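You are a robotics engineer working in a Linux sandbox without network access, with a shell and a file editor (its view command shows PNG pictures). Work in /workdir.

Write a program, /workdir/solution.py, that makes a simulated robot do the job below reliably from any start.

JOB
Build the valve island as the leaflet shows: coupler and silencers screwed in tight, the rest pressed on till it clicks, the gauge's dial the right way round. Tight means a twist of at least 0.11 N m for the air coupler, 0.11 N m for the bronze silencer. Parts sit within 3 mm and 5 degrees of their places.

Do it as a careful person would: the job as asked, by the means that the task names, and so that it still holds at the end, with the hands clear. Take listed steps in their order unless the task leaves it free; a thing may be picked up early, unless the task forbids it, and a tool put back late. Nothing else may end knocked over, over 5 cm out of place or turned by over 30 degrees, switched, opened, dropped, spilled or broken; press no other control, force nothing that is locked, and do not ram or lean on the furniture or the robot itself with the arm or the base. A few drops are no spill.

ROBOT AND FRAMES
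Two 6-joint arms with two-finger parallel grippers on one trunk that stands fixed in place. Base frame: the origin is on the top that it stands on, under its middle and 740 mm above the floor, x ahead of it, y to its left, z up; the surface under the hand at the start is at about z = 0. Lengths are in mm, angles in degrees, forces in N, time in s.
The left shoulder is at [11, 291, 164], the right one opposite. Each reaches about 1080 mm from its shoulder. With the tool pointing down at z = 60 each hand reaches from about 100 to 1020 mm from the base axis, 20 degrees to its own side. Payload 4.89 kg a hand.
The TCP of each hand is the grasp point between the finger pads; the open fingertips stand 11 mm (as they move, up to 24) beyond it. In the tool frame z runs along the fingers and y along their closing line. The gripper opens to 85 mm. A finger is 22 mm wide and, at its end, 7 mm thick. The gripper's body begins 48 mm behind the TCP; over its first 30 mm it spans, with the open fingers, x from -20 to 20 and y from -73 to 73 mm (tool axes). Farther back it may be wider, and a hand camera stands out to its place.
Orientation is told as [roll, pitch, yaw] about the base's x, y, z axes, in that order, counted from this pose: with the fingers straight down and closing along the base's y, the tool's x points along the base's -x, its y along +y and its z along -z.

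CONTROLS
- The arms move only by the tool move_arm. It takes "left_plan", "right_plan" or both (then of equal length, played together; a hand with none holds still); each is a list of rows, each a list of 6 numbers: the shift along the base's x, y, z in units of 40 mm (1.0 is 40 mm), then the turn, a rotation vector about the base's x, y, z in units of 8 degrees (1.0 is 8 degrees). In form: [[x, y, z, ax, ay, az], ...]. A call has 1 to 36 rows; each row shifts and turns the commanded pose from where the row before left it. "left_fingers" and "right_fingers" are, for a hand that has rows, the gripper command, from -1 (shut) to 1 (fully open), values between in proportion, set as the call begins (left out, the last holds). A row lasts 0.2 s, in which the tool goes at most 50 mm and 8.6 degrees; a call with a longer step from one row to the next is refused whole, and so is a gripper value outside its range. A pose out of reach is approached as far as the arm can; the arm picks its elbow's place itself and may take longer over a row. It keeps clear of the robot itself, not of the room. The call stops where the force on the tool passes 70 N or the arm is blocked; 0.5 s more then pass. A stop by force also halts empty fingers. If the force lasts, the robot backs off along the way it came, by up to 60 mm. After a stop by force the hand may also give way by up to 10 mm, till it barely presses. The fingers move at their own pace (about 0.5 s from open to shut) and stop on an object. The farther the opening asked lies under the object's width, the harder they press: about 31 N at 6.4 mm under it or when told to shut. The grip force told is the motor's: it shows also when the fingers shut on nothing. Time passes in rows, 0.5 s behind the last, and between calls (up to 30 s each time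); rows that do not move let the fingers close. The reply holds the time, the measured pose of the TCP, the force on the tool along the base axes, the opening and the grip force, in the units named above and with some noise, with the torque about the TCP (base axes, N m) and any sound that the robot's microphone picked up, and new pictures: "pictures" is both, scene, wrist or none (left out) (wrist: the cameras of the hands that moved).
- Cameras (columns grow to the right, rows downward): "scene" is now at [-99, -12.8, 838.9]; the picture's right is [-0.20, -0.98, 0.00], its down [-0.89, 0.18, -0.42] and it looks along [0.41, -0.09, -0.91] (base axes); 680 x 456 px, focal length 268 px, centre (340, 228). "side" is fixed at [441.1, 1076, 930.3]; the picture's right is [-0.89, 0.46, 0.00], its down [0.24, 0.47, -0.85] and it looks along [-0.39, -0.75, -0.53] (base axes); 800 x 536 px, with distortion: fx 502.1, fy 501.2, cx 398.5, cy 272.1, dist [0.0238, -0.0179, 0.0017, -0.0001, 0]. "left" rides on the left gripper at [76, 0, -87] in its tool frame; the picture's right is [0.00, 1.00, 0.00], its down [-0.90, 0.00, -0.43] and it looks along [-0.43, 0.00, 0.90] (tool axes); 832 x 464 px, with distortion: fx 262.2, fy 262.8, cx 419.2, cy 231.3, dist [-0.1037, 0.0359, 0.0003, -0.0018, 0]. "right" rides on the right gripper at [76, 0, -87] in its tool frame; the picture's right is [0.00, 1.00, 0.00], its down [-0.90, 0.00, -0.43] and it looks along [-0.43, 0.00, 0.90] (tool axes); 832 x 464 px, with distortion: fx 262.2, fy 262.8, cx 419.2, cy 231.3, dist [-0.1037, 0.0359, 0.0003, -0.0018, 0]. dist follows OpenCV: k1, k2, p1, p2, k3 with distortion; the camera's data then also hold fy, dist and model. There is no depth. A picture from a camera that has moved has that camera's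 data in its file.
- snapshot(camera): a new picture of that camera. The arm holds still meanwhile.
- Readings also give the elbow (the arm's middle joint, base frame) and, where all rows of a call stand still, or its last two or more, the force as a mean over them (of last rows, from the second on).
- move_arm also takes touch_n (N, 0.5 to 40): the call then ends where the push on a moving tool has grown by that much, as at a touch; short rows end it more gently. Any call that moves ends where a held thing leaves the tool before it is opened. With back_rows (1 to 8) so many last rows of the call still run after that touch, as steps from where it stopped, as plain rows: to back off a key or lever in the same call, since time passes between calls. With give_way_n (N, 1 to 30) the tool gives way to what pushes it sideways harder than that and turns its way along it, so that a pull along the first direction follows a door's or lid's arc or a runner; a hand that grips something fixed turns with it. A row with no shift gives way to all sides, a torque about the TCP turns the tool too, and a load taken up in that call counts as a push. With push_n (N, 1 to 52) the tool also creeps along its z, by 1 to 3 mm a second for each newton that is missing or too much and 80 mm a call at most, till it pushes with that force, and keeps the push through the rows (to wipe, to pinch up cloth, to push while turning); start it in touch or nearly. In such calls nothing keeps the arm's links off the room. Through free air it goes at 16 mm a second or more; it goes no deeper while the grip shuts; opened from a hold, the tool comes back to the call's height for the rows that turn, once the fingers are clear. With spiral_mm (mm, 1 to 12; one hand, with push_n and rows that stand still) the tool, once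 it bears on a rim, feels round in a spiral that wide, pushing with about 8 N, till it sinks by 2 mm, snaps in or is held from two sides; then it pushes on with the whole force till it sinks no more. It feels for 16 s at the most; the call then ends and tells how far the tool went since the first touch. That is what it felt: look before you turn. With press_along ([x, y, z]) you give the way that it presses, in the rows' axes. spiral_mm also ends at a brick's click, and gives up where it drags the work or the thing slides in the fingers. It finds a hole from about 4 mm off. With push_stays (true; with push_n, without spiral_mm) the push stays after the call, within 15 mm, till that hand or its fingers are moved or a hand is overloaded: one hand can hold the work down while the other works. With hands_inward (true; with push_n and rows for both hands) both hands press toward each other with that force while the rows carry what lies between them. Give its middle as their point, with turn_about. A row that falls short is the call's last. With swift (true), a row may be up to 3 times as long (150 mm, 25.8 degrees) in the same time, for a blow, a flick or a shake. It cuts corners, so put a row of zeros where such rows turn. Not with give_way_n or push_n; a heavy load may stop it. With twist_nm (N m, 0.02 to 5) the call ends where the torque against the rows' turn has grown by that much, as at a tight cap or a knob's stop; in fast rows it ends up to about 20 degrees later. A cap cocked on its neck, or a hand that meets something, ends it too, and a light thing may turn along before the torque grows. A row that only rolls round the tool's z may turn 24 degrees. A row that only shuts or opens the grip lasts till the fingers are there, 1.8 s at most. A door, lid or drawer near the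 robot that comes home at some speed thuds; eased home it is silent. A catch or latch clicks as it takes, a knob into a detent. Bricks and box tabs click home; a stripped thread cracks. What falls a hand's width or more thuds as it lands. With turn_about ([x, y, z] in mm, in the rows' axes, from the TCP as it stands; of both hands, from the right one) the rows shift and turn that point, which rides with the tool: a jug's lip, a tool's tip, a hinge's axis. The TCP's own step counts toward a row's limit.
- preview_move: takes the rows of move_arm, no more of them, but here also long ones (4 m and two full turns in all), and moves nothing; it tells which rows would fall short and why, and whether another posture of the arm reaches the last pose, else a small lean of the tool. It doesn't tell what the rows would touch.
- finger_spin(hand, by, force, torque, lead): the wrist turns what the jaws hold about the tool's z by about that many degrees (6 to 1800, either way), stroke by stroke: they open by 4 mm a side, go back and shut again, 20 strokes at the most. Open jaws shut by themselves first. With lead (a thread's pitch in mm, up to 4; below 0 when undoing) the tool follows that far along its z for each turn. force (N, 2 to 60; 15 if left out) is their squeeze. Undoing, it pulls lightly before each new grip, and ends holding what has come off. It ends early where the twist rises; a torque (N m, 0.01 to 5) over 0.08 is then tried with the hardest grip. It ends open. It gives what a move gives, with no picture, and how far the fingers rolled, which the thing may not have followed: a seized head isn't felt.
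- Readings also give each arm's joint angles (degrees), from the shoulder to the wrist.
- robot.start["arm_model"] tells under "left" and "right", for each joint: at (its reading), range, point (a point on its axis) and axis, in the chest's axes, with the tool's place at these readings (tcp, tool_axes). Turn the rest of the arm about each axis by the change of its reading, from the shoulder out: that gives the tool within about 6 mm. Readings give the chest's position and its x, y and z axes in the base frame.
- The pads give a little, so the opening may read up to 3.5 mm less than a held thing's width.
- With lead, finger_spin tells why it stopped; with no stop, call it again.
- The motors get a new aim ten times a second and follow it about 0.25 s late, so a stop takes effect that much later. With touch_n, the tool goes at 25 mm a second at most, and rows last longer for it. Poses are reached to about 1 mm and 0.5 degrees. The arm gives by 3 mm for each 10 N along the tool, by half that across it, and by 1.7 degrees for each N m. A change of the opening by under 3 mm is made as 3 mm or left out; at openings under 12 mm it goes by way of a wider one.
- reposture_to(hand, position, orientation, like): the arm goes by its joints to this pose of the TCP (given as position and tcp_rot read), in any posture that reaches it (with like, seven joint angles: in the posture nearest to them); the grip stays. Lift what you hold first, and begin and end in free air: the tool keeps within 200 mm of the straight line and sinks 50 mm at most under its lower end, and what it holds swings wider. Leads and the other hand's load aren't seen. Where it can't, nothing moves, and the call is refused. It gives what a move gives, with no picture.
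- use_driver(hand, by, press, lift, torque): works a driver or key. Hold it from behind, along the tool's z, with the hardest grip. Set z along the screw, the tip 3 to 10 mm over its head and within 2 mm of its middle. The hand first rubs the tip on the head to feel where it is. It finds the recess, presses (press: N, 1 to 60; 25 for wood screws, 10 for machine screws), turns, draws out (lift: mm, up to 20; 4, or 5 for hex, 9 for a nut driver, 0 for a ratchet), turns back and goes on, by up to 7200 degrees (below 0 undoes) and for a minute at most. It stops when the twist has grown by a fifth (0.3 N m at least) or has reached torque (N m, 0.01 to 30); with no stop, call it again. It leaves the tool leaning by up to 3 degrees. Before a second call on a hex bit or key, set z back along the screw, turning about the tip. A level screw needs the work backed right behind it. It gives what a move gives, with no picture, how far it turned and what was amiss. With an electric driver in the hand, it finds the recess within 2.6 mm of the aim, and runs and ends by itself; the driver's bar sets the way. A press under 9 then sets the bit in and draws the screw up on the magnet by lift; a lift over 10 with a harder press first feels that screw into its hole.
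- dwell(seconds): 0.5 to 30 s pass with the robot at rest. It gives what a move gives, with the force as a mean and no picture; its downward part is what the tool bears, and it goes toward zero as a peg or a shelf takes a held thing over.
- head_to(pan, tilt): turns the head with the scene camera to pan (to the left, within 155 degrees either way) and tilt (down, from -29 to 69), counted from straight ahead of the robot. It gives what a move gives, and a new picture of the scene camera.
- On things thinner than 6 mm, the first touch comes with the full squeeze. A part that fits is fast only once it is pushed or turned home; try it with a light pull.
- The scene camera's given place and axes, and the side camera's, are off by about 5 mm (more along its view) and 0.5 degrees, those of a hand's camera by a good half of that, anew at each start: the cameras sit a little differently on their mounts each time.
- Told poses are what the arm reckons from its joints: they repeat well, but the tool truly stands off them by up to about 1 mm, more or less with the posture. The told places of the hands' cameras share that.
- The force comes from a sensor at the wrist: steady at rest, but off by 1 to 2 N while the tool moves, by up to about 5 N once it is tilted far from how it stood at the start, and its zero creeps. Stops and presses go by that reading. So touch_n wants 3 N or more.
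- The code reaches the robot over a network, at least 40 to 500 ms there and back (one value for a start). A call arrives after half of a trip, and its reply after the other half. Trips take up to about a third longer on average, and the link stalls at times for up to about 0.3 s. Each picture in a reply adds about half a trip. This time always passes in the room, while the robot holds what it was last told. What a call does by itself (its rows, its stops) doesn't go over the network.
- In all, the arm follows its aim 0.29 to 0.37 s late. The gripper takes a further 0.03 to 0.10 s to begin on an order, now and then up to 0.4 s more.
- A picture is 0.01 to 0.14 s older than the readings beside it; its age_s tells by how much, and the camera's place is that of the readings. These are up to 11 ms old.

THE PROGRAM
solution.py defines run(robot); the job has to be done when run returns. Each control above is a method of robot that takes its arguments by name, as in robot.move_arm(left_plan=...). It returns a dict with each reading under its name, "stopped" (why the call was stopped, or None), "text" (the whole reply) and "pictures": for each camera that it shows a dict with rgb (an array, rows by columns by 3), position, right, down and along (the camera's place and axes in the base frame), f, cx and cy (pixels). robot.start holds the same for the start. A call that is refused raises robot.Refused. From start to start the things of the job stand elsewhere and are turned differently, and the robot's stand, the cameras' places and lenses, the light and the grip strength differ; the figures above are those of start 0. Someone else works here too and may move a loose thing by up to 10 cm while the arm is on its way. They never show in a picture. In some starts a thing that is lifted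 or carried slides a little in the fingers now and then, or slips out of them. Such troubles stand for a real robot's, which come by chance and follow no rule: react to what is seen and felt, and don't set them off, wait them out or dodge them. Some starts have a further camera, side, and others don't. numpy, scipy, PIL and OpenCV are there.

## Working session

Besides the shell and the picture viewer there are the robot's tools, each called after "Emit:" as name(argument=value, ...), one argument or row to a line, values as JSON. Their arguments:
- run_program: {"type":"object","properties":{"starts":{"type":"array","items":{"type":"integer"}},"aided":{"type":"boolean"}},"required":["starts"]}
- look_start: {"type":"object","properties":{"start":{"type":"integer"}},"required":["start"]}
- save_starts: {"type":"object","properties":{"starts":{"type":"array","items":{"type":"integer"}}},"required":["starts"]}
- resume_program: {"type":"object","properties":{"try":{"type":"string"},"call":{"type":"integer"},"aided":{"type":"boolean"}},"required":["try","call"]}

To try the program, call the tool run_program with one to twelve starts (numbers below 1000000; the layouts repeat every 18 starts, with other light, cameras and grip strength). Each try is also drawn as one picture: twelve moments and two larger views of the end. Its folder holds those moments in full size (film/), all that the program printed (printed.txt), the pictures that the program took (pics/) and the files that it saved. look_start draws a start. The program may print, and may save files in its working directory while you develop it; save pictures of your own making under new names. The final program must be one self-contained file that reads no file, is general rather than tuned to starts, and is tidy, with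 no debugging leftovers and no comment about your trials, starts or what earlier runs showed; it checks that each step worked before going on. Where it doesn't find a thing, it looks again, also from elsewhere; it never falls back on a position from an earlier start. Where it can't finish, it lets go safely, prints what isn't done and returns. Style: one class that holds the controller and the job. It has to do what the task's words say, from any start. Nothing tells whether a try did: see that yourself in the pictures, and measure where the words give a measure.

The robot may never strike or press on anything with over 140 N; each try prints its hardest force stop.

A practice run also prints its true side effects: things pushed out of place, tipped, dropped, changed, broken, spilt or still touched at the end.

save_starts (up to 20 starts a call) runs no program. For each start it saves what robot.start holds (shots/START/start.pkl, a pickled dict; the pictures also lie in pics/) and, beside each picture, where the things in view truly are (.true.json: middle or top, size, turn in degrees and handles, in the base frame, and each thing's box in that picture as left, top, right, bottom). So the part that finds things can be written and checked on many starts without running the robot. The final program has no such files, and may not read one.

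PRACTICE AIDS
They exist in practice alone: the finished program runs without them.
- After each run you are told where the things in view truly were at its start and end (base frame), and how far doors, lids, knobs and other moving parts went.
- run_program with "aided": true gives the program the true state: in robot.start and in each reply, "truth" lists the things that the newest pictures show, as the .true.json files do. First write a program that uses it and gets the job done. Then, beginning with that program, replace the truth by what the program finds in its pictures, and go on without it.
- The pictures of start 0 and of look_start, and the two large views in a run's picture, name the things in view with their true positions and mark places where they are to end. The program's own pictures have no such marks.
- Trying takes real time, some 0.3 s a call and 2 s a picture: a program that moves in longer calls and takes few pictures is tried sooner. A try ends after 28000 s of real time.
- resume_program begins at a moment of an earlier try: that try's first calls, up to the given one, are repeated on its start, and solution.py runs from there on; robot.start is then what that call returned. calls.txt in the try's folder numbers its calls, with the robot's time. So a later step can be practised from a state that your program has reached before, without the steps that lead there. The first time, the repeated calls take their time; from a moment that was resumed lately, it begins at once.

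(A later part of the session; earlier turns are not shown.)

```bash
cd /workdir; cat build.sh; wc -l src/*; cat src/a_geo.py
```

```text
#!/bin/bash
cd /workdir/src; cat a_geo.py b_model.py c_vision.py d_ctrl.py $(ls e_job.py 2>/dev/null) "$@" > ../solution.py; python -m py_compile ../solution.py
  222 src/a_geo.py
  129 src/b_model.py
  341 src/c_vision.py
  331 src/d_ctrl.py
  268 src/e_job.py
   37 src/x_survey.py
 1328 total
"""Builds the valve island: coupler, silencers, valves, fittings and gauge, in that order.

Lengths are in mm, angles in degrees. Poses are 4 x 4 matrices in the base frame, and the helpers
take whole stacks of them. A part's frame has its origin at its foot and z toward its top.
"""
import itertools
import math
from types import SimpleNamespace as Record

import cv2
import numpy as np
from scipy.ndimage import map_coordinates
from scipy.optimize import least_squares, minimize
from scipy.spatial.transform import Rotation

# ---------------------------------------------------------------------------------------------
# Poses
# ---------------------------------------------------------------------------------------------

UP = np.array([0.0, 0.0, 1.0])
TOOL_DOWN = np.diag([-1.0, 1.0, -1.0, 1.0])


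def length(v):
    return np.linalg.norm(v, axis=-1)


def dot(a, b):
    return (a * b).sum(-1)


def grid(*axes):
    """Every combination of the axes' values, as one flat array for each axis."""
    return [a.ravel() for a in np.meshgrid(*[np.asarray(a, float) for a in axes], indexing="ij")]


def shift(x=0.0, y=0.0, z=0.0):
    offset = np.stack(np.broadcast_arrays(x, y, z), -1)
    pose = np.tile(np.eye(4), offset.shape[:-1] + (1, 1))
    pose[..., :3, 3] = offset
    return pose


def turn(axis, degrees):
    angle = np.radians(degrees)
    i, j = {"x": (1, 2), "y": (2, 0), "z": (0, 1)}[axis]
    pose = np.tile(np.eye(4), np.shape(angle) + (1, 1))
    pose[..., i, i] = pose[..., j, j] = np.cos(angle)
    pose[..., j, i], pose[..., i, j] = np.sin(angle), -np.sin(angle)
    return pose


def from_axes(x, y, z, origin):
    pose = shift(*np.moveaxis(np.asarray(origin, float), -1, 0))
    pose[..., :3, :3] = np.stack([x, y, z], -1)
    return pose


def inverse(pose):
    return np.linalg.inv(pose)


def place_of(pose):
    return pose[..., :3, 3]


def carried(pose, points):
    """Points of a pose's frame, told in the frame that the pose is given in."""
    return np.asarray(points, float) @ np.swapaxes(pose[..., :3, :3], -1, -2) + pose[..., None, :3, 3]


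def bearing(v):
    return np.degrees(np.arctan2(v[..., 1], v[..., 0]))


def step_between(a, b):
    """Shift and rotation vector that lead from pose a to pose b."""
    rotation = Rotation.from_matrix(b[..., :3, :3] @ np.swapaxes(a[..., :3, :3], -1, -2))
    return place_of(b) - place_of(a), rotation.as_rotvec(degrees=True)


def solid(pose, low, high):
    """A box between two corners in a pose's frame."""
    low, high = np.array(low, float), np.array(high, float)
    return Record(pose=pose @ shift(*(low + high) / 2), half=(high - low) / 2)


def corners(box):
    return carried(box.pose, np.stack(grid((-1, 1), (-1, 1), (-1, 1)), -1) * box.half)


def distance_to(box, points):
    """Signed distance of points from a box."""
    over = np.abs((points - place_of(box.pose)) @ box.pose[:3, :3]) - box.half
    return length(np.maximum(over, 0)) + np.minimum(over.max(-1), 0)


def capsule_gap(a, b):
    """Distance between two capsules, each (one end, other end, radius)."""
    u, v, w = a[1] - a[0], b[1] - b[0], a[0] - b[0]
    uu, vv, uv, uw, vw = dot(u, u), dot(v, v), dot(u, v), dot(u, w), dot(v, w)
    s = np.clip((uv * vw - uw * vv) / (uu * vv - uv * uv + 1e-6), 0, 1)
    t = np.clip((uv * s + vw) / vv, 0, 1)
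    s = np.clip((uv * t - uw) / uu, 0, 1)
    return length(w + u * s[..., None] - v * t[..., None]) - a[2] - b[2]


# ---------------------------------------------------------------------------------------------
# The robot
# ---------------------------------------------------------------------------------------------

MIRROR = {"right": 1.0, "left": -1.0}
OTHER = {"right": "left", "left": "right"}
SHOULDER = {"right": np.array([60.0, -420.0, 164.0]), "left": np.array([60.0, 420.0, 164.0])}
UPPER_ARM, FOREARM, WRIST_SIDE, WRIST_AHEAD, TOOL_LENGTH = 425.0, 392.0, 134.0, 100.0, 242.0
JOINT_LOW = np.array([-168, -90, 18, -62, 32, -170])
JOINT_HIGH = np.array([168, 108, 157.5, 268, 143, 170])
PARKED = np.array([85.0, -20, 46, 26, 90, 0])
MAST = [(np.array(a, float), np.array(b, float), radius) for a, b, radius in (
    ((-30, 0, 0), (0, 0, 40), 55), ((0, 0, 80), (55, 0, 80), 32), ((0, 0, 90), (-150, 0, 800), 40))]
CAMERA_IN_TOOL = from_axes([0, 1, 0], [-0.9033, 0, -0.4291], [-0.4291, 0, 0.9033], [76, 0, -87])
PAD_HALF_WIDTH, FULLY_OPEN = 11.0, 85.0
# What the controller keeps between the links of one arm: (fixed end, moving end, distance).
OWN_GAPS = [(a, b, gap)
            for a in ("column", "shoulder", "upper arm")
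            for b, gap in (("forearm", 40), ("wrist 1", 42), ("wrist 2", 42), ("wrist 3", 42),
                           ("knuckles", 42), ("finger 1", 33), ("finger 2", 33), ("camera", 33))
            if (a, b) != ("upper arm", "forearm")]


def arm_shape(hand, joints, gap=FULLY_OPEN):
    """The TCP's pose and the links, as capsules, at these joint angles."""
    q = np.radians(np.asarray(joints, float))[..., None]
    turned, raised, bent, pitched, swung, rolled = np.moveaxis(q, -2, 0)
    ahead = np.cos(turned) * [1, 0, 0] + np.sin(turned) * [0, MIRROR[hand], 0]
    side = -np.sin(turned) * [1, 0, 0] + np.cos(turned) * [0, MIRROR[hand], 0]

    def leaning(angle):
        return np.sin(angle) * ahead + np.cos(angle) * UP

    upper, fore = leaning(raised), leaning(raised + bent)
    wrist_up, wrist_ahead = leaning(raised + bent - pitched), leaning(raised + bent - pitched + np.pi / 2)
    base = SHOULDER[hand] + 0 * ahead
    shoulder, elbow = base + 138 * side, base + UPPER_ARM * upper + 7 * side
    wrist_1 = elbow + FOREARM * fore
    wrist_2 = wrist_1 + (WRIST_SIDE - 7) * side
    wrist_3 = wrist_2 + WRIST_AHEAD * wrist_ahead
    z = np.cos(swung) * side - np.sin(swung) * wrist_up
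    x = np.sin(rolled) * (np.sin(swung) * side + np.cos(swung) * wrist_up) - np.cos(rolled) * wrist_ahead
    y = np.cross(z, x)
    tcp = wrist_3 + TOOL_LENGTH * z
    links = {"column": (base - 164 * UP, base + 20 * UP, 62),
             "shoulder": (shoulder - 100 * side, shoulder + 20 * side, 60),
             "upper arm": (shoulder, shoulder + 400 * upper, 50),
             "elbow": (elbow + 20 * side, elbow + 140 * side, 55),
             "forearm": (elbow + 10 * fore, wrist_1, 38),
             "wrist 1": (wrist_1 - 20 * side, wrist_2, 40),
             "wrist 2": (wrist_2 - 10 * wrist_ahead, wrist_3 + 10 * wrist_ahead, 40),
             "wrist 3": (wrist_3 - 20 * z, tcp - 95 * z, 40),
             "knuckles": (tcp - 65 * z - 55 * y, tcp - 65 * z + 55 * y, 20),
             "finger 1": (tcp - 50 * z - (30 + 0.3 * gap) * y, tcp - (5.5 + gap / 2) * y, 14),
             "finger 2": (tcp - 50 * z + (30 + 0.3 * gap) * y, tcp + (5.5 + gap / 2) * y, 14),
             "camera": (tcp - 100 * z + 30 * x, tcp - 100 * z + 80 * x, 24)}
    return from_axes(x, y, z, tcp), links


def joints_for(hand, pose):
    """Joint angles, elbow up, for poses of the TCP; NaN where the arm can't take the pose."""
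    mirror = np.array([1, MIRROR[hand], 1])
    x, z = pose[..., :3, 0] * mirror, pose[..., :3, 2] * mirror
    wrist = (place_of(pose) - SHOULDER[hand]) * mirror - TOOL_LENGTH * z
    with np.errstate(invalid="ignore", divide="ignore"):
        turned = np.arctan2(wrist[..., 1], wrist[..., 0]) - np.arcsin(WRIST_SIDE / length(wrist[..., :2]))
        ahead = np.stack([np.cos(turned), np.sin(turned), 0 * turned], -1)
        side = np.cross(UP, ahead)
        swung = np.arccos(dot(z, side))[..., None]
        pitch = np.arctan2(-dot(z, ahead), -z[..., 2])[..., None]
        wrist_up = np.sin(pitch) * ahead + np.cos(pitch) * UP
        wrist_ahead = np.cos(pitch) * ahead - np.sin(pitch) * UP
        wrist = wrist - WRIST_AHEAD * wrist_ahead
        out, high = dot(wrist, ahead), wrist[..., 2]
        bent = np.arccos((out ** 2 + high ** 2 - UPPER_ARM ** 2 - FOREARM ** 2) / (2 * UPPER_ARM * FOREARM))
        raised = np.arctan2(out, high) - np.arctan2(FOREARM * np.sin(bent), UPPER_ARM + FOREARM * np.cos(bent))
        rolled = np.arctan2(dot(x, np.sin(swung) * side + np.cos(swung) * wrist_up), -dot(x, wrist_ahead))
        q = np.degrees(np.stack([turned, raised, bent, raised + bent - pitch[..., 0], swung[..., 0], rolled], -1))
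        q = (q - JOINT_LOW) % 360 + JOINT_LOW
        return np.where((q <= JOINT_HIGH).all(-1, keepdims=True), q, np.nan)


def fingertip(gap):
    """How far the fingertips stand beyond the TCP at this opening."""
    return math.sqrt(57.5 ** 2 - (gap / 2 - 5.7) ** 2) - 33


def hand_balls(gap):
    """The hand as balls (x, y, z, radius) in the tool frame; all but the pads with room to spare."""
    tip, pad = fingertip(gap), gap / 2
    across = np.linspace(-PAD_HALF_WIDTH, PAD_HALF_WIDTH, 5)
    groups = [grid(across, (pad, pad + 7.5), (tip, tip - 6), (0,)),
              grid(across[::4], (pad, pad + 7.5), tip - np.arange(12, 40, 6), (0,)),
              grid((-7.5, 0, 7.5), (pad + 13.5,), tip - np.arange(7, 42, 7), (0,)),
              grid((-8, 8), (pad + 8, pad + 22), (tip - 49,), (13,)),
              grid((-9, 9), (pad / 2 + 38,), (tip / 2 - 64,), (16,)),
              grid((-9, 9), (12, 34, 56), (-62, -82), (16,)),
              grid((-46,), (9,), (-92, -113), (16,)),
              grid((60, 74, 90), (10,), (-93, -107), (17,)),
              grid((0,), (10,), (-95, -125), (36,))]
    half = np.concatenate([np.stack(group, -1) for group in groups])
    return np.concatenate([half, half * [1, -1, 1, 1]])


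def joint_path(hand, waypoints):
    """Joint angles along straight lines through the waypoints, one for each row of a move."""
    path = [waypoints[0]]
    for a, b in zip(waypoints, waypoints[1:]):
        poses, _ = arm_shape(hand, np.linspace(a, b, 21))
        moved, turned = step_between(poses[:-1], poses[1:])
        rows = max(20 * length(moved).max() / 46, 20 * length(turned).max() / 8, np.abs(b - a).max() / 9, 1)
        path.extend(np.linspace(a, b, math.ceil(rows) + 1)[1:])
```

```bash
cd /workdir; cat src/b_model.py
```

```text
# ---------------------------------------------------------------------------------------------
# The work: the bench, told in the manifold's frame, and the parts
# ---------------------------------------------------------------------------------------------

HERE = np.eye(4)
MANIFOLD_TOP, RACK_TOP = 36.0, 20.0
STATIONS = (100, 50, 0, -50, -100)
MANIFOLD = solid(HERE, (-56, -166, 0), (56, 166, MANIFOLD_TOP))
RACK = solid(HERE, (-92, -347, 0), (72, -213, RACK_TOP))
GASKETS = [solid(shift(20, y, MANIFOLD_TOP), (-32, -12, 0), (32, 12, 0.5)) for y in STATIONS]
PINS = [solid(shift(20, y, MANIFOLD_TOP), (-23, -5, 0), (20, 5, 10)) for y in STATIONS]
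FOOT = [solid(HERE, (-65, -172, 0), (65, 172, 8))] + [solid(shift(x, y), (-9, -8, 0), (9, 8, 6))
                                                      for x in (-39, 39) for y in (-180, 180)]
# The manifold's ports (x, y and radius) and the rack's holes.
PORTS = np.array([(34, 148, 5.15), (-34, 148, 6.55), (-32, -148, 6.55), (34, -148, 6.55)]
                 + [(-40, y, 5.15) for y in STATIONS])
RACK_HOLES = np.array([(x, y - 280, RACK_TOP) for x, row in ((52, (47, 0, -47)), (-10, (40, 0, -47)),
                                                             (-70, (40, 0, -40))) for y in row])
# Kept out of: the wall behind the bench and the work places at either side.
SURROUNDINGS = [solid(HERE, (425, -1500, 0), (600, 1500, 1500)), solid(HERE, (-400, -1400, 0), (450, -720, 130)),
                solid(HERE, (-41, 450, 0), (-19, 540, 8)), solid(HERE, (-54, 465, 0), (-6, 525, 70)),
                solid(HERE, (-70, 598, 0), (70, 1200, 170)), solid(HERE, (180, 510, 0), (450, 1200, 280))]
# A leaflet stands like a tent: its width, the length of its face and how far that leans back.
LEAFLET_WIDTH, LEAFLET_FACE, LEAFLET_LEAN = 420.0, 300.0, 28.0
# The part of the bench where loose parts may lie.
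BENCH = solid(HERE, (-355, -535, -1), (400, 590, 200))

GREY, WHITE, BLACK, DULL, BRONZE, BLUE, GREEN, ORANGE = range(8)


def drum(colour, bottom, top, radius, top_radius=None, x=0.0):
    """A round piece of a part."""
    angle, end = grid(np.radians(np.arange(0, 360, 22.5)), (0, 1))
    radii = np.where(end > 0, top_radius or radius, radius)
    points = np.stack([x + radii * np.cos(angle), radii * np.sin(angle), bottom + end * (top - bottom)], -1)
    return Record(colour=colour, points=points, low=points.min(0), high=points.max(0))


def block(colour, low, high):
    """A box-shaped piece of a part."""
    points = corners(solid(HERE, low, high))
    return Record(colour=colour, points=points, low=points.min(0), high=points.max(0))


def valve(name, colour):
    return Record(name=name + " valve", round=False, threaded=False, height=51.0, sinks=0.0,
                  pieces=[block(DULL, (-32, -12, 0), (32, 12, 12)), block(colour, (-32, -12, 12), (32, 12, 36)),
                          block(GREY, (-17, -10, 36), (3, 10, 36.2)), drum(BRONZE, 36, 36.5, 3.3, x=-24),
                          block(DULL, (6, -11.5, 36.2), (30.5, 11.5, 48)), drum(GREY, 48, 50.5, 5, x=18)],
                  key=1, marks=[(0, 0, 24), (-25, 0, 36)], hold=(11, 36), widths=(24, 64),
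                  rests=[(0, 0, 25.5), (90, 90, 12), (90, -90, 12), (90, 0, 32), (90, 180, 32)])


def round_part(name, pieces, key, hold, width, sinks, threaded=False, other_rests=()):
    height = pieces[-1].high[2]
    return Record(name=name, round=True, threaded=threaded, height=height, sinks=sinks, pieces=pieces, key=key,
                  marks=[(pieces[key].low + pieces[key].high) / 2], hold=hold, widths=(width,),
                  rests=[(0, 0, height / 2), (90, 180, width / 2), *other_rests])


# For each kind of part: its pieces from the foot up; the piece whose colour gives it away (key) and the
# points at which that colour shows best (marks); the stretch of its height that fingers can hold and its
# widths there; how it can rest (tilt, roll and the height of its middle); how deep it sinks into a hole.
ORANGE_VALVE, BLUE_VALVE, GREEN_VALVE = valve("orange", ORANGE), valve("blue", BLUE), valve("green", GREEN)
SILENCER = round_part("silencer", [drum(BRONZE, 0, 6.5, 6), drum(BRONZE, 6.5, 14.5, 10.3), drum(BRONZE, 14.5, 42, 10, 9)],
                      key=2, hold=(10, 40), width=20, sinks=7, threaded=True)
FITTING = round_part("fitting", [drum(BRONZE, 0, 11, 4.3, 5), drum(GREY, 11, 29, 8), drum(BLUE, 30, 34.5, 7.5)],
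                     key=2, hold=(14, 30), width=16, sinks=11)
GAUGE = round_part("gauge", [drum(BRONZE, 0, 18, 5), drum(BLACK, 18, 37, 16.5), drum(WHITE, 37, 37.1, 15.2)],
                   key=2, hold=(20, 37), width=33, sinks=10.5)
COUPLER = round_part("coupler", [drum(BRONZE, 0, 6, 6), drum(GREY, 6, 26, 11.3), drum(GREY, 26, 47, 5.5)],
                     key=1, hold=(10, 26), width=22, sinks=6, threaded=True)
KINDS = [ORANGE_VALVE, BLUE_VALVE, GREEN_VALVE, SILENCER, FITTING, GAUGE, COUPLER]
# The needle at rest, counted from the dial's twelve o'clock, which is the gauge's x axis.
NEEDLE_BEARING = 135.0

# The leaflet's steps: which part goes where on the manifold.
STEPS = ([(COUPLER, -34, 148), (SILENCER, -32, -148), (SILENCER, 34, -148)]
         + [(kind, 20, y) for kind, y in zip((ORANGE_VALVE, BLUE_VALVE, GREEN_VALVE, BLUE_VALVE, GREEN_VALVE), STATIONS)]
         + [(FITTING, -40, y) for y in STATIONS] + [(GAUGE, 34, 148)])
# The twist that threads are tightened to, well over the 0.11 N m asked for, and their pitch.
TIGHT, PITCH = 0.2, 1.5
# How high over a grasp or a place the hand begins and ends its straight way down and up.
HOVER = 55.0
# The room that the fingers keep to other things at a grasp, unless a part can't be had so.
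LEAST_ROOM = 0.8


def grips_for(kind):
    """The ways to hold a part: the TCP's poses in the part's frame, and for each its width, lean and cost.

    The lean is the angle between the fingers and the part's axis. Leaning fingers reach as far round
    the part as the bench allows when it lies there. Rough grips only serve to get it out of a corner.
    """
    low, high = kind.hold
    held = np.stack(grid((0,), (0,), np.arange(low, high + 1)), -1)
    if kind.round:
        sides = [(side, kind.widths[0], kind.widths[0] / 2) for side in range(0, 360 if kind is GAUGE else 1, 15)]
    else:
        sides = [(side, kind.widths[k % 2], kind.widths[1 - k % 2] / 2) for k, side in enumerate(range(0, 360, 90))]
    grips = []
    for (side, width, depth), lean, shallow in itertools.product(sides, np.arange(0, 181, 7.5), (0, 2.5)):
        sine, cosine = math.sin(math.radians(lean)), math.cos(math.radians(lean))
        beyond = min(depth - PAD_HALF_WIDTH * abs(cosine) - 1.8, 5) - shallow if sine > 0.3 else 0
        heights = np.arange(low, high + 1) + (shallow if sine <= 0.3 else 0)
        tips = turn("z", side) @ shift(-beyond, 0, heights) @ turn("y", lean) @ TOOL_DOWN
        on_pad = carried(inverse(tips), held)
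        contact = np.clip(np.minimum(PAD_HALF_WIDTH - np.abs(on_pad[..., 0]), -on_pad[..., 2]) / 2, 0, 1)
        off_middle = np.abs((contact * held[:, 2]).sum(1) / (contact.sum(1) + 1e-9) - (low + high) / 2)
        best = (contact.sum(1) - 0.2 * off_middle).argmax()
        if contact[best].sum() > 4.5:
            cost = 2 * max(12 - contact[best].sum(), 0) + shallow
            grips += [(shift(z=along) @ tips[best], width, lean, cost + abs(along), along != 0)
                      for along in ((0, -5, 5, -9, 9) if lean % 15 == 0 and sine > 0.8 else (0,))]
    for side, aside, skew, depth in itertools.product((0,) if kind.round else (90, 270), (0, -3.5, 3.5, -7, 7),
                                                      (0, -8, 8, -16, 16, -24, 24), (4, 1)):
        if abs(aside) + kind.height / 2 * math.sin(math.radians(abs(skew))) < 11.5:
            tip = (shift(0 if kind.round else 18, 0, kind.height / 2) @ turn("z", side) @ turn("y", 90)
                   @ TOOL_DOWN @ turn("z", 90 + skew) @ shift(aside, 0, depth))
            grips.append((tip, kind.height + 1, 90, 25 + abs(aside) + abs(skew) / 2 - depth, True))
    grips += [(tip @ turn("z", 180), *rest) for tip, *rest in grips]
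    tips, widths, leans, costs, rough = map(np.array, zip(*grips))
    return Record(poses=tips @ shift(z=[-fingertip(width) for width in widths]), widths=widths, leans=leans,
                  costs=costs, rough=rough)


def alike(kind, pose):
    """All the poses in which a part is the same as in this one."""
    return pose @ turn("z", np.arange(0, 360 if kind.round and kind is not GAUGE else 1, 15))
```

```bash
cd /workdir; cat src/d_ctrl.py
```

```text
# ---------------------------------------------------------------------------------------------
# The controller and the job
# ---------------------------------------------------------------------------------------------

class ValveIslandBuilder:
    """Moves the arms, keeps track of the bench and builds the island."""

    def __init__(self, robot):
        self.robot = robot
        self.state = robot.start
        self.random = np.random.default_rng(0)
        self.mount = {hand: np.eye(4) for hand in MIRROR}
        self.manifold = self.leaflet = None
        self.manifold_for = {}
        self.furniture, self.loose, self.fitted = [], [], []
        self.out = set(MIRROR)
        self.held = None
        self.least_room = LEAST_ROOM
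        self.grips = {kind.name: grips_for(kind) for kind in KINDS}

    # ----- readings and plain moves -----

    def tool(self, hand):
        pose = shift(*self.state[hand + "_position"])
        pose[:3, :3] = Rotation.from_euler("xyz", self.state[hand + "_tcp_rot"], degrees=True).as_matrix()
        return pose @ TOOL_DOWN

    def joints(self, hand):
        return np.delete(np.array(self.state[hand + "_joint angles"], float), 2)

    def gap(self, hand):
        return min(max(self.state[hand + "_finger_gap"], 0.0), FULLY_OPEN)

    def play(self, hand, rows, gap=None, **options):
        """Plays rows of shifts and turns; tells whether all of them ran."""
        rows = (np.asarray(rows, float) / [40, 40, 40, 8, 8, 8]).tolist()
        if gap is not None:
            options[hand + "_fingers"] = 2 * min(gap / FULLY_OPEN, 1) - 1
        for first in range(0, len(rows), 36):
            self.state = self.robot.move_arm(**{hand + "_plan": rows[first:first + 36]}, **options)
            if self.state["stopped"] or any("out of reach" in key for key in self.state):
                return False
        return True

    def glide(self, hand, goal, stride=25.0, **options):
        """Goes straight to a pose."""
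        moved, turned = step_between(self.tool(hand), goal)
        count = max(1, math.ceil(length(moved) / stride), math.ceil(length(turned) / 6))
        return self.play(hand, [np.append(moved, turned) / count] * count, **options)

    def rise(self, hand, height, **options):
        return self.glide(hand, shift(z=height) @ self.tool(hand), **options)

    def settle(self, hand, goal):
        """Takes out what is left between the tool and a pose that it has gone to."""
        for _ in range(3):
            moved, turned = step_between(self.tool(hand), goal)
            if length(moved) < 0.3 and length(turned) < 0.3:
                break
            self.glide(hand, goal)

    def set_fingers(self, hand, gap):
        self.play(hand, np.zeros((2, 6)), gap=gap)

    # ----- keeping clear of things -----

    def obstacles(self):
        return self.furniture + [box for part in self.loose + self.fitted for box in part.solids]

    def forget(self, parts):
        self.loose = [part for part in self.loose if all(part is not other for other in parts)]

    def clearance(self, hand, joints, gap, more=(), margin=8):
        """For each set of joint angles: the room left to all things, and the lowest point's height.

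        More points may ride with the tool. Where the robot is too near to itself, both are far below zero.
        """
        room, lowest = np.full((2, len(joints)), -99.0)
        valid = np.flatnonzero(np.isfinite(joints).all(-1))
        if not len(valid):
            return room, lowest
        tool, links = arm_shape(hand, joints[valid], gap)
        other = OTHER[hand]
        others = MAST + list(arm_shape(other, self.joints(other) if self.manifold is None else PARKED)[1].values())
        others = [np.array(column, float)[:, None] for column in zip(*others)]
        spare = [length((links["wrist 3"][0] - SHOULDER[hand])[:, :2]) - 125]
        spare += [capsule_gap(links[a], links[b]) - kept + 6 for a, b, kept in OWN_GAPS]
        spare += [capsule_gap(link, others).min(0) - 22 for link in list(links.values())[2:]]
        free = np.min(spare, 0) > margin
        if not free.any():
            return room, lowest
        balls = np.concatenate([hand_balls(gap), np.pad(np.reshape(more, (-1, 3)), ((0, 0), (0, 1)))])
        points, radii = [carried(tool[free], balls[:, :3])], [balls[:, 3]]
        for name, count in (("upper arm", 6), ("forearm", 8), ("wrist 1", 4), ("wrist 2", 4), ("wrist 3", 3)):
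            start, end, radius = links[name]
            points.append(np.linspace(start[free], end[free], count, axis=1))
            radii.append(np.full(count, radius + 10))
        points, radii = np.concatenate(points, 1), np.concatenate(radii)
        lows, highs = (points - radii[:, None]).min(1), (points + radii[:, None]).max(1)
        bottoms, nearest = points[..., 2] - radii, np.full(points.shape[:2], 20.0)
        for box in self.obstacles():
            reach = np.abs(box.pose[:3, :3]) @ box.half + 20
            low, high = place_of(box.pose) - reach, place_of(box.pose) + reach
            poses = np.flatnonzero(((lows < high) & (highs > low)).all(1))
            pose, ball = np.nonzero(bottoms[poses] < high[2])
            near = poses[pose], ball
            nearest[near] = np.minimum(nearest[near], distance_to(box, points[near]) - radii[ball])
        room[valid[free]], lowest[valid[free]] = nearest.min(1), bottoms.min(1)
        return room, lowest

    def route(self, hand, goal, gap):
        """The shortest free way to the goal's joint angles among a few by way of raised poses, or None."""
        start, load = self.joints(hand), ()
        if self.held is not None:
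            load = carried(inverse(self.held.grip), np.concatenate([piece.points for piece in self.held.kind.pieces]))

        def vias(q):
            pose = arm_shape(hand, q)[0]
            outward = (place_of(pose) - SHOULDER[hand])[:2] / length((place_of(pose) - SHOULDER[hand])[:2])
            offsets = [(0, 0, 35), (0, 0, 80), (0, 0, 160), (90, 0, 40), (190, 0, 120), (*70 * outward, 40), (*150 * outward, 80)]
            folded = [[q[0] - back, 0, bent, bent, 90, q[5]] for back, bent in ((0, 90), (0, 60), (35, 80))]
            return [q] + [via for via in [*joints_for(hand, shift(*np.transpose(offsets)) @ pose), *np.array(folded)]
                          if np.isfinite(via).all()]

        room, lowest = self.clearance(hand, np.array([start, goal]), gap, load, -np.inf)
        needed, floor, known = np.clip(0.7 * room.min(), 1, 14), np.clip(lowest.min() - 12, 1, 75), {}

        def is_free(a, b):
            key = (a.tobytes(), b.tobytes())
            if a is not b and key not in known:
                room, lowest = self.clearance(hand, np.linspace(a, b, 4 * len(joint_path(hand, [a, b]))), gap, load, 3)
                free = (room >= needed) & (lowest >= floor)
                # A way that begins too near to something only has to get clear and stay so.
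                known[key] = free[min(np.argmax(free), 7) if a is start else 0:].all()
            return a is b or known[key]

        ways = [(start, a, b, goal) for a in vias(start) for b in vias(goal)]
        ways.sort(key=lambda way: length(np.diff(way, axis=0) * [1, 1, 1, 0.4, 0.4, 0.3]).sum())
        for way in ways:
            if all(is_free(way[k], way[k + 1]) for k in (0, 2, 1)):
                return [start] + [b for a, b in zip(way, way[1:]) if a is not b]
        return None

    def travel(self, hand, goal, gap=None):
        """Takes the arm through free air to the goal's joint angles; tells whether it got there."""
        if goal is not PARKED and not self.park(OTHER[hand]):
            return False
        for _ in range(2):
            way = self.route(hand, goal, self.gap(hand) if gap is None else gap)
            if way is None:
                return False
            poses, _ = arm_shape(hand, joint_path(hand, way))
            self.out.add(hand)
            self.play(hand, np.concatenate(step_between(poses[:-1], poses[1:]), -1), gap=gap)
            if self.held is not None and not self.holds():
                return False
            if np.abs(self.joints(hand) - goal).max() < 4:
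                return True
        return False

    def park(self, hand):
        """Folds an arm up and back, away from the bench."""
        if hand in self.out and self.travel(hand, PARKED):
            self.out.discard(hand)
        return hand not in self.out

    def effort(self, hand, joints):
        """How far the arm has to go to each set of joint angles, a change of arms included."""
        if hand not in self.out:
            return 260 + 0.3 * np.abs(joints[..., 5])
        return length((joints - self.joints(hand)) * [1, 1, 1, 0.5, 0.5, 0.5])

    # ----- finding the fixture -----

    def clear_the_view(self):
        """Parks both arms, keeping above anything that may stand on the bench."""
        for hand in MIRROR:
            self.rise(hand, max(0.0, 400 - self.tool(hand)[2, 3]))
        self.furniture = [solid(HERE, (420, -1500, 0), (1500, 1500, 290))]
        return all(self.park(hand) for hand in sorted(MIRROR, key=lambda hand: MIRROR[hand] * self.tool(hand)[1, 3]))

    def find_fixture(self):
        """Finds the manifold and the leaflet with the scene camera, turning the head where need be."""
        pan = self.state["head pan, tilt"][0]
        for pan, tilt in ((pan, 66), (0, 62), (-40, 62), (40, 62), (-20, 52), (20, 52)):
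            self.state = self.robot.head_to(pan=pan, tilt=tilt)
            view = make_view(self.state["pictures"]["scene"])
            score, pose = match_manifold(view, (60, -700), (640, 700), np.arange(-45, 46, 3), 4.0)
            if score > 0.6:
                middle, yaw = pose[:2, 3], bearing(pose[:3, 0])
                _, self.manifold = match_manifold(view, middle - 10, middle + 10, yaw + np.arange(-2, 2.1, 0.5), 2.0)
                _, front = match_leaflet(view, self.manifold @ shift(200), 180)
                self.leaflet = inverse(self.manifold) @ front
                self.furnish()
                return True
        return False

    def furnish(self):
        """Puts the fixed things where the manifold's place says that they are."""
        boxes = [MANIFOLD, RACK] + FOOT + PINS + SURROUNDINGS + leaflet_solids(self.leaflet)
        self.furniture = [placed(self.manifold, box) for box in boxes]

    def snapshot(self, hand):
        view = make_view(self.robot.snapshot(camera=hand)["pictures"][hand])
        view.pose, view.hand = view.told @ self.mount[hand], hand
        return view

    def look_at(self, target, distance, hands=MIRROR, slant=(0.0, 0.0), yaw=None, unlike=None):
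        """Takes a picture of a point from above, or as near to the wished slant and yaw as an arm gets.

        With an earlier view as unlike, the camera keeps away from where it stood for that one.
        """
        around, tilt, roll, farther = grid(np.arange(0, 360, 45), (0, 12, 24, 36), np.arange(0, 360, 30), (0, 40))
        keep = (tilt > 0) | (around == 0)
        around, tilt, roll, farther = around[keep], tilt[keep], roll[keep], farther[keep]
        back = place_of(CAMERA_IN_TOOL)
        poses = (shift(*target) @ turn("z", around) @ turn("y", tilt) @ turn("z", roll - around) @ TOOL_DOWN
                 @ shift(0.1 * distance - back[0], 0, -back[2] - distance - farther))
        cost = 10 * length(tilt[:, None] * turn("z", around)[:, :2, 0] - slant) + 2 * farther
        cost += self.random.uniform(0, 15, len(cost))
        if yaw is not None:
            cost += 2 * np.abs((roll - yaw + 180) % 360 - 180)
        if unlike is not None:
            cost += 15 * np.maximum(70 - length((place_of(poses @ CAMERA_IN_TOOL) - place_of(unlike.pose))[:, :2]), 0)
        choices = []
        for hand in hands:
            joints = joints_for(hand, poses)
            reached = np.flatnonzero(np.isfinite(joints).all(1))
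            choices += zip(cost[reached] + 0.6 * self.effort(hand, joints[reached]), itertools.repeat(hand), joints[reached])
        choices.sort(key=lambda choice: choice[0])
        for first in range(0, len(choices), 40):
            some = choices[first:first + 40]
            free = {hand: np.minimum(*self.clearance(hand, np.array([goal for *_, goal in some]), FULLY_OPEN)) > 14
                    for hand in {hand for _, hand, _ in some}}
            for hand, goal in [(hand, goal) for k, (_, hand, goal) in enumerate(some) if free[hand][k]][:2]:
                if self.travel(hand, goal, FULLY_OPEN):
                    return self.snapshot(hand)
        return None

    def calibrate(self, hand):
        """Finds how a hand's camera sits and where that arm has the manifold, from pictures of the ports."""
        ports = np.column_stack([PORTS[:, :2], np.full(len(PORTS), MANIFOLD_TOP)])
        views = []
        for along, distance, slant, yaw in ((0, 250, (0, 0), 0), (90, 170, (0, 0), 0), (70, 200, (0, 24), 90),
                                            (0, 220, (-24, 0), 180), (-70, 200, (0, -24), -90), (-90, 170, (0, 0), 0)):
            target = carried(self.manifold, [[-10, along, MANIFOLD_TOP]])[0]
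            views.append(self.look_at(target, distance, [hand], slant, yaw))
        views = [view for view in views if view is not None]

        def unpack(x):
            mount = shift(*x[:3])
            mount[:3, :3] = Rotation.from_rotvec(x[3:6], degrees=True).as_matrix()
            for view in views:
                view.pose = view.told @ mount
            return mount, shift(x[6], x[7], x[9]) @ turn("z", x[8])

        def errors(x):
            places = carried(unpack(x)[1], ports)
            return np.concatenate([pixels(view, places[k]) - seen for view, k, seen in sightings]
                                  + [x[:3] / 8, x[3:6], x[9:]])

        x = np.array([0, 0, 0, 0, 0, 0, *self.manifold[:2, 3], bearing(self.manifold[:3, 0]), 0])
        guesses = [match_manifold(view, x[6:8] - 30, x[6:8] + 30, x[8] + np.arange(-2, 3), 1.5)[1] for view in views]
        for _ in range(3):
            sightings = [(view, k, find_port(view, place, PORTS[k, 2]))
                         for view, guess in zip(views, guesses) for k, place in enumerate(carried(guess, ports))]
            sightings = [sighting for sighting in sightings if sighting[2] is not None]
            if len(sightings) < 12:
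                return False
            fit = least_squares(errors, x, loss="soft_l1", f_scale=0.5)
            x = fit.x
            guesses = [unpack(x)[1]] * len(views)
        if np.median(np.abs(fit.fun)) > 0.7:
            return False
        self.mount[hand], self.manifold = unpack(x)
        self.manifold_for[hand] = self.manifold
        self.furnish()
        return True

    # ----- finding the parts -----

    def study(self, target, distance, hands=MIRROR, unlike=None):
        """Like look_at, with the picture's colours read."""
        view = self.look_at(target, distance, hands, unlike=unlike)
        if view is not None:
            manifold = self.manifold_for.get(view.hand, self.manifold)
            screens = [placed(manifold, box) for box in SURROUNDINGS + leaflet_solids(self.leaflet)]
            screens += [Record(pose=box.pose, half=box.half + 2.5) for part in self.fitted for box in part.solids]
            own, other = (list(arm_shape(hand, self.joints(hand))[1].values()) for hand in (view.hand, OTHER[view.hand]))
            read_colours(view, manifold, screens, MAST + own[:5] + other)
        return view

    def take_stock(self, views, wanted=lambda point: True, least=0.3):
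        """Brings the list of loose parts up to date with what the views show."""
        gone = [part for part in self.loose if wanted(middle_of(part)) for seeing in
                [[view for view in views if shows(view, middle_of(part))]]
                if seeing and likeness(seeing, part.kind, part.pose) < -0.1]
        found = find_parts(views, self.manifold_for.get(views[0].hand, self.manifold), wanted, least)
        gone += [part for part in self.loose
                 if any(distance_to(box, middle_of(part)) < 3 for new in found for box in new.solids)]
        self.forget(gone)
        self.loose += found
        return found

    def survey(self, low, high):
        """Looks over a part of the bench, told in the manifold's frame, and takes stock."""
        unseen = carried(self.manifold, plane(low, high, 0, 45).reshape(-1, 3) + self.random.uniform(0, 20, 3) * [1, 1, 0])
        unseen = unseen[np.min([distance_to(box, unseen) for box in self.furniture[-1:]], 0) > 15]
        unseen = unseen[np.min([length((unseen - base)[:, :2]) for base in [0 * UP, *SHOULDER.values()]], 0) > 75]
        side, views = -1 if "right" in self.out else 1, []
        while len(unseen):
            first = unseen[np.argmax(side * unseen[:, 1] // 200 * 1000 - length(unseen - place_of(views[-1].pose) if views else unseen))]
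            view = self.study(unseen[length(unseen - first) < 190].mean(0), 310)
            done = length(unseen - first) < 1
            if view is not None:
                views.append(view)
                done |= [shows(view, cell) and length(cell - place_of(view.pose)) < 420 for cell in unseen]
            if done.sum() < 4:
                done |= length(unseen - first) < 100
            unseen = unseen[~done]
        return self.take_stock(views) if views else []

    def inspect(self, point, hands=MIRROR, distance=175):
        """Takes stock round a point from two near views; gives the parts that it found."""
        point = point * [1, 1, 0] + UP * max(point[2] - 15, 0)
        views = [self.study(point, distance, hands) or self.study(point, distance)]
        if views[0] is None:
            return []
        views.append(self.study(point, distance, [views[0].hand], unlike=views[0]))
        return self.take_stock([view for view in views if view is not None],
                               lambda other: length(other - point) < distance - 25, 0.42)
```

```bash
cd /workdir; cat src/e_job.py
```

```text
    # ----- planning -----

    def access(self, hand, kind, poses, chosen, spare):
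        """For each chosen grip: the cost of the best way to have it on a part in one of the poses, and the tool's pose."""
        grips = self.grips[kind.name]
        tools = poses[:, None] @ grips.poses
        lean = np.degrees(np.arccos(np.clip(-tools[..., 2, 2], -1, 1)))
        askew = np.abs(tools[..., 2, 1])
        costs = np.full(lean.shape, np.inf)
        for width in np.unique(grips.widths[chosen]):
            where = np.flatnonzero(chosen & (grips.widths == width) & (lean < 63) & (askew < 0.28))
            some = tools.reshape(-1, 4, 4)[where]
            low, high = joints_for(hand, some), joints_for(hand, shift(z=HOVER) @ some)
            reached = np.abs(high - low).max(1) < 40
            where, low, high = where[reached], low[reached], high[reached]
            gap = min(width + spare, FULLY_OPEN)
            shut = np.stack(grid((-11, 0, 11), np.outer((-1, 1), (width / 2, width / 2 + 7.5)).ravel(), (fingertip(width),)), -1)
            room, lowest = self.clearance(hand, low, gap, shut)
            free = (room > self.least_room) & (lowest > 1)
            free[free] = self.clearance(hand, high[free], gap)[0] > 3
            costs.flat[where[free]] = (5 * np.maximum(5 - room, 0) + 0.03 * self.effort(hand, high))[free]
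        costs += (lean / 14) ** 2 + 60 * askew + self.random.uniform(0, 2, costs.shape)
        return Record(costs=costs.min(0), tools=tools[costs.argmin(0), np.arange(len(grips.poses))])

    def picks(self, hand, kind, pose, chosen):
        """Like access, for taking a part: with the fingers well open or, where there is no room, barely so."""
        grips = self.grips[kind.name]
        wide = self.access(hand, kind, alike(kind, pose), chosen, 15)
        narrow = self.access(hand, kind, alike(kind, pose), chosen & (wide.costs.min() > 25), 6)
        tight = narrow.costs + 12 < wide.costs
        return Record(costs=np.where(tight, narrow.costs + 12, wide.costs) + grips.costs,
                      gaps=grips.widths + np.where(tight, 6, 15),
                      tools=np.where(tight[:, None, None], narrow.tools, wide.tools))

    def best_move(self, kind, picks, places, final):
        """The cheapest move, as a record, given each hand's ways to take a part and to place it; or None."""
        grips, moves = self.grips[kind.name], []
        for hand in places:
            costs = picks[hand].costs + places[hand].costs
            k = costs.argmin()
            if np.isfinite(costs[k]):
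                moves.append(Record(kind=kind, hand=hand, cost=costs[k], grip=grips.poses[k], width=grips.widths[k],
                                    gap=picks[hand].gaps[k], pick=picks[hand].tools[k], place=places[hand].tools[k],
                                    final=final))
        return min(moves, key=lambda move: move.cost, default=None)

    def free_spots(self, start, end):
        """Places on the mat with room round them, with their costs: the handiest between two points first."""
        spots = carried(self.manifold, plane((-260, -450), (280, 430), 0, 40).reshape(-1, 3))
        room = np.min([distance_to(box, spots + 10 * UP) for box in self.obstacles()], 0)
        for base, radius in ((0 * UP, 90), (SHOULDER["left"], 110), (SHOULDER["right"], 110)):
            room = np.minimum(room, length((spots - base)[:, :2]) - radius)
        costs = 0.05 * length(spots - start) + 0.03 * length(spots - end) + 0.4 * np.maximum(85 - room, 0)
        costs += self.random.uniform(0, 3, len(spots))
        chosen = []
        for k in np.argsort(costs):
            if room[k] > 48 and all(length(spots[k] - spot) > 50 + 1.5 * len(chosen) for spot, _ in chosen):
                chosen.append((spots[k], costs[k]))
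        return chosen

    def plan_rest(self, kind, pose, rests, chosen, home, then, enough):
        """The best move to a free spot, in one of some sets of poses there, from which a further plan (then) goes on."""
        picks = {hand: self.picks(hand, kind, pose, chosen) for hand in MIRROR}
        picks = {hand: way for hand, way in picks.items() if np.isfinite(way.costs).any()}
        spots = self.free_spots(place_of(pose), place_of(self.manifold @ home)) if picks else []
        moves = []
        for (spot, cost), rest in itertools.product(spots, rests):
            places = {hand: self.access(hand, kind, shift(*spot) @ rest, way.costs < np.sort(way.costs)[16], 8)
                      for hand, way in picks.items()}
            move = self.best_move(kind, picks, places, False)
            following = move and then(move.place @ inverse(move.grip))
            if following:
                move.cost += cost + following.cost
                moves.append(move)
            if len(moves) == enough:
                break
        return min(moves, key=lambda move: move.cost, default=None)

    def plan_shift(self, part, home, then):
        """The best move that carries a part, as it lies, to a free spot."""
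        as_it_lies = shift(*middle_of(part) * [-1, -1, 0]) @ part.pose
        rests = [turn("z", quarter + np.arange(-30, 31, 30)) @ as_it_lies for quarter in (0, 90, -90, 180)]
        return self.plan_rest(part.kind, part.pose, rests, self.grips[part.kind.name].leans >= 0, home, then, 2)

    def plan(self, part, home):
        """The first move on a part's way home: fit it, stand it on the mat, or lay it where that can be done."""
        kind, grips = part.kind, self.grips[part.kind.name]
        straight = (grips.leans <= (0 if kind.threaded else 30)) & ~grips.rough
        self.forget([part])
        homes = {hand: self.access(hand, kind, alike(kind, manifold @ home), straight, 8)
                 for hand, manifold in self.manifold_for.items()}
        homes = {hand: way for hand, way in homes.items() if np.isfinite(way.costs).any()}
        for way in homes.values():
            way.costs += 0.5 * grips.leans + 0.3 * (grips.widths - kind.widths[0])

        def fit(pose):
            if pose[2, 2] < 0.95:
                return None
            picks = {hand: self.picks(hand, kind, pose, np.isfinite(way.costs)) for hand, way in homes.items()}
            return self.best_move(kind, picks, homes, True)

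        def stand(pose, enough=1):
            rests = [turn("z", np.arange(0, 360, 20))]
            return self.plan_rest(kind, pose, rests, (grips.leans < 63) & ~grips.rough, home, fit, enough)

        move = (fit(part.pose) or stand(part.pose, 3) or self.plan_shift(part, home, stand)) if homes else None
        self.loose.append(part)
        return move

    def plan_clearing(self, part, home):
        """A move that takes a loose part's nearest neighbour out of the way, and that neighbour; or two Nones."""
        for other in sorted(self.loose, key=lambda other: length(middle_of(other) - middle_of(part))):
            if other is not part and min(distance_to(box, middle_of(part)) for box in other.solids) < 55:
                self.forget([other])
                move = self.plan_shift(other, home, lambda pose: Record(cost=0))
                self.loose.append(other)
                if move:
                    return move, other
        return None, None

    # ----- handling a part -----

    def holds(self):
        return -6 < self.state[self.held.hand + "_finger_gap"] - self.held.width < 2.5

    def come_over(self, hand, pose, gap=None):
        above = shift(z=HOVER) @ pose
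        arrived = self.travel(hand, joints_for(hand, above), gap)
        if arrived:
            self.settle(hand, above)
        return arrived

    def let_go(self, hand, gap):
        self.held = None
        self.set_fingers(hand, gap)
        self.rise(hand, HOVER)

    def pick(self, move, part):
        """Takes a part and lifts it; tells whether the hand has it."""
        hand = move.hand
        if not self.come_over(hand, move.pick, move.gap):
            return False
        if self.glide(hand, move.pick, touch_n=6):
            self.settle(hand, move.pick)
            self.set_fingers(hand, 0)
            self.held = move
            if self.holds():
                self.forget([part])
                self.rise(hand, HOVER)
                if self.holds():
                    return True
        self.let_go(hand, move.gap)
        return False

    def put_down(self, move, pose):
        """Sets the held part down with the tool at a pose; tells whether it got there."""
        if not self.come_over(move.hand, pose):
            return False
        self.glide(move.hand, shift(z=7) @ pose, touch_n=4) and self.glide(move.hand, shift(z=-4) @ pose, 2, touch_n=3.5)
        arrived = self.holds()
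        self.let_go(move.hand, move.width + 8)
        if arrived:
            self.loose.append(make_part(move.kind, pose @ inverse(move.grip), likeness=1.0))
        return arrived

    def height_over(self, hand, pose):
        return self.tool(hand)[2, 3] - pose[2, 3]

    def feel_home(self, move, force):
        """Presses the held part down, feeling round for its hole if it stands on the rim."""
        self.play(move.hand, np.zeros((3, 6)), push_n=force, spiral_mm=4, press_along=[0, 0, -1])

    def fit(self, move):
        """Puts the held part into its place and fastens it; tells whether it is fast."""
        hand = move.hand
        if not self.come_over(hand, move.place):
            return False
        entry = max(move.kind.sinks, 10) + 4
        self.glide(hand, shift(z=entry) @ move.place, touch_n=5) and self.glide(hand, shift(z=-3) @ move.place, 2.5, touch_n=4)
        return self.screw_in(move) if move.kind.threaded else self.press_in(move)

    def screw_in(self, move):
        hand = move.hand
        if self.height_over(hand, move.place) > move.kind.sinks - 1.5:
            self.feel_home(move, 8)
        self.held = None
        for _ in range(4):
            self.state = self.robot.finger_spin(hand=hand, by=1800, lead=PITCH, torque=TIGHT)
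            if self.state["stopped"]:
                break
        self.let_go(hand, move.width + 10)
        return True

    def press_in(self, move):
        hand = move.hand
        self.feel_home(move, 32)
        self.rise(hand, 22, stride=1.5, touch_n=40) if False else None
        self.let_go(hand, move.width + 8)
        return True

    # ----- the job -----

    def choose(self, kind):
        """The loose part of a kind to use next, after a new search if none is known."""
        for region in (None, ((-300, -490), (300, 490)), ((-345, -525), (390, 580))):
            if region is not None:
                self.survey(*region)
            parts = [part for part in self.loose if part.kind is kind]
            if parts:
                here = place_of(self.tool("left" if "left" in self.out else "right"))
                return min(parts, key=lambda part: length(middle_of(part) - here) / 500 - part.pose[2, 2]
                           - 3 * min(part.likeness, 0.55) + self.random.uniform(0, 0.1))
        return None

    def do_step(self, kind, home):
        """Fits one part, with as many moves and new tries as that takes."""
        self.least_room = LEAST_ROOM
        for _ in range(12):
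            known = self.choose(kind)
            if known is None:
                return False
            move = self.plan(known, home)
            found = self.inspect(middle_of(known), [move.hand] if move else MIRROR)
            self.forget([known])
            part = min((part for part in found if part.kind is kind),
                       key=lambda part: length(middle_of(part) - middle_of(known)), default=None)
            if part is None or length(middle_of(part) - middle_of(known)) > 45:
                continue
            move = self.plan(part, home)
            if move is None:
                move, part = self.plan_clearing(part, home)
            if move is None:
                self.least_room -= 1
            if move is None or not self.pick(move, part):
                continue
            if move.final and self.fit(move):
                self.fitted.append(make_part(kind, self.manifold @ home))
                return True
            if move.final or not self.put_down(move, move.place):
                self.recover(move)
        return False

    def recover(self, move):
        """After a move has failed: sets down what is still held, or looks for what fell."""
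        if self.held is not None and self.holds() and self.put_down(move, move.pick):
            return
        self.held = None
        self.inspect(place_of(self.tool(move.hand)) * [1, 1, 0], distance=300)

    def build(self):
        done = 0
        if self.clear_the_view() and self.find_fixture():
            for hand in ("left", "right"):
                self.calibrate(hand) or self.calibrate(hand)
            self.survey((-300, -490), (300, 490))
            for kind, x, y in STEPS:
                if not self.do_step(kind, shift(x, y, MANIFOLD_TOP - kind.sinks)):
                    break
                done += 1
        for hand in MIRROR:
            self.park(hand)
        if done < len(STEPS):
            print("Not fitted:", ", ".join(kind.name for kind, _, _ in STEPS[done:]))


def run(robot):
    ValveIslandBuilder(robot).build()
```

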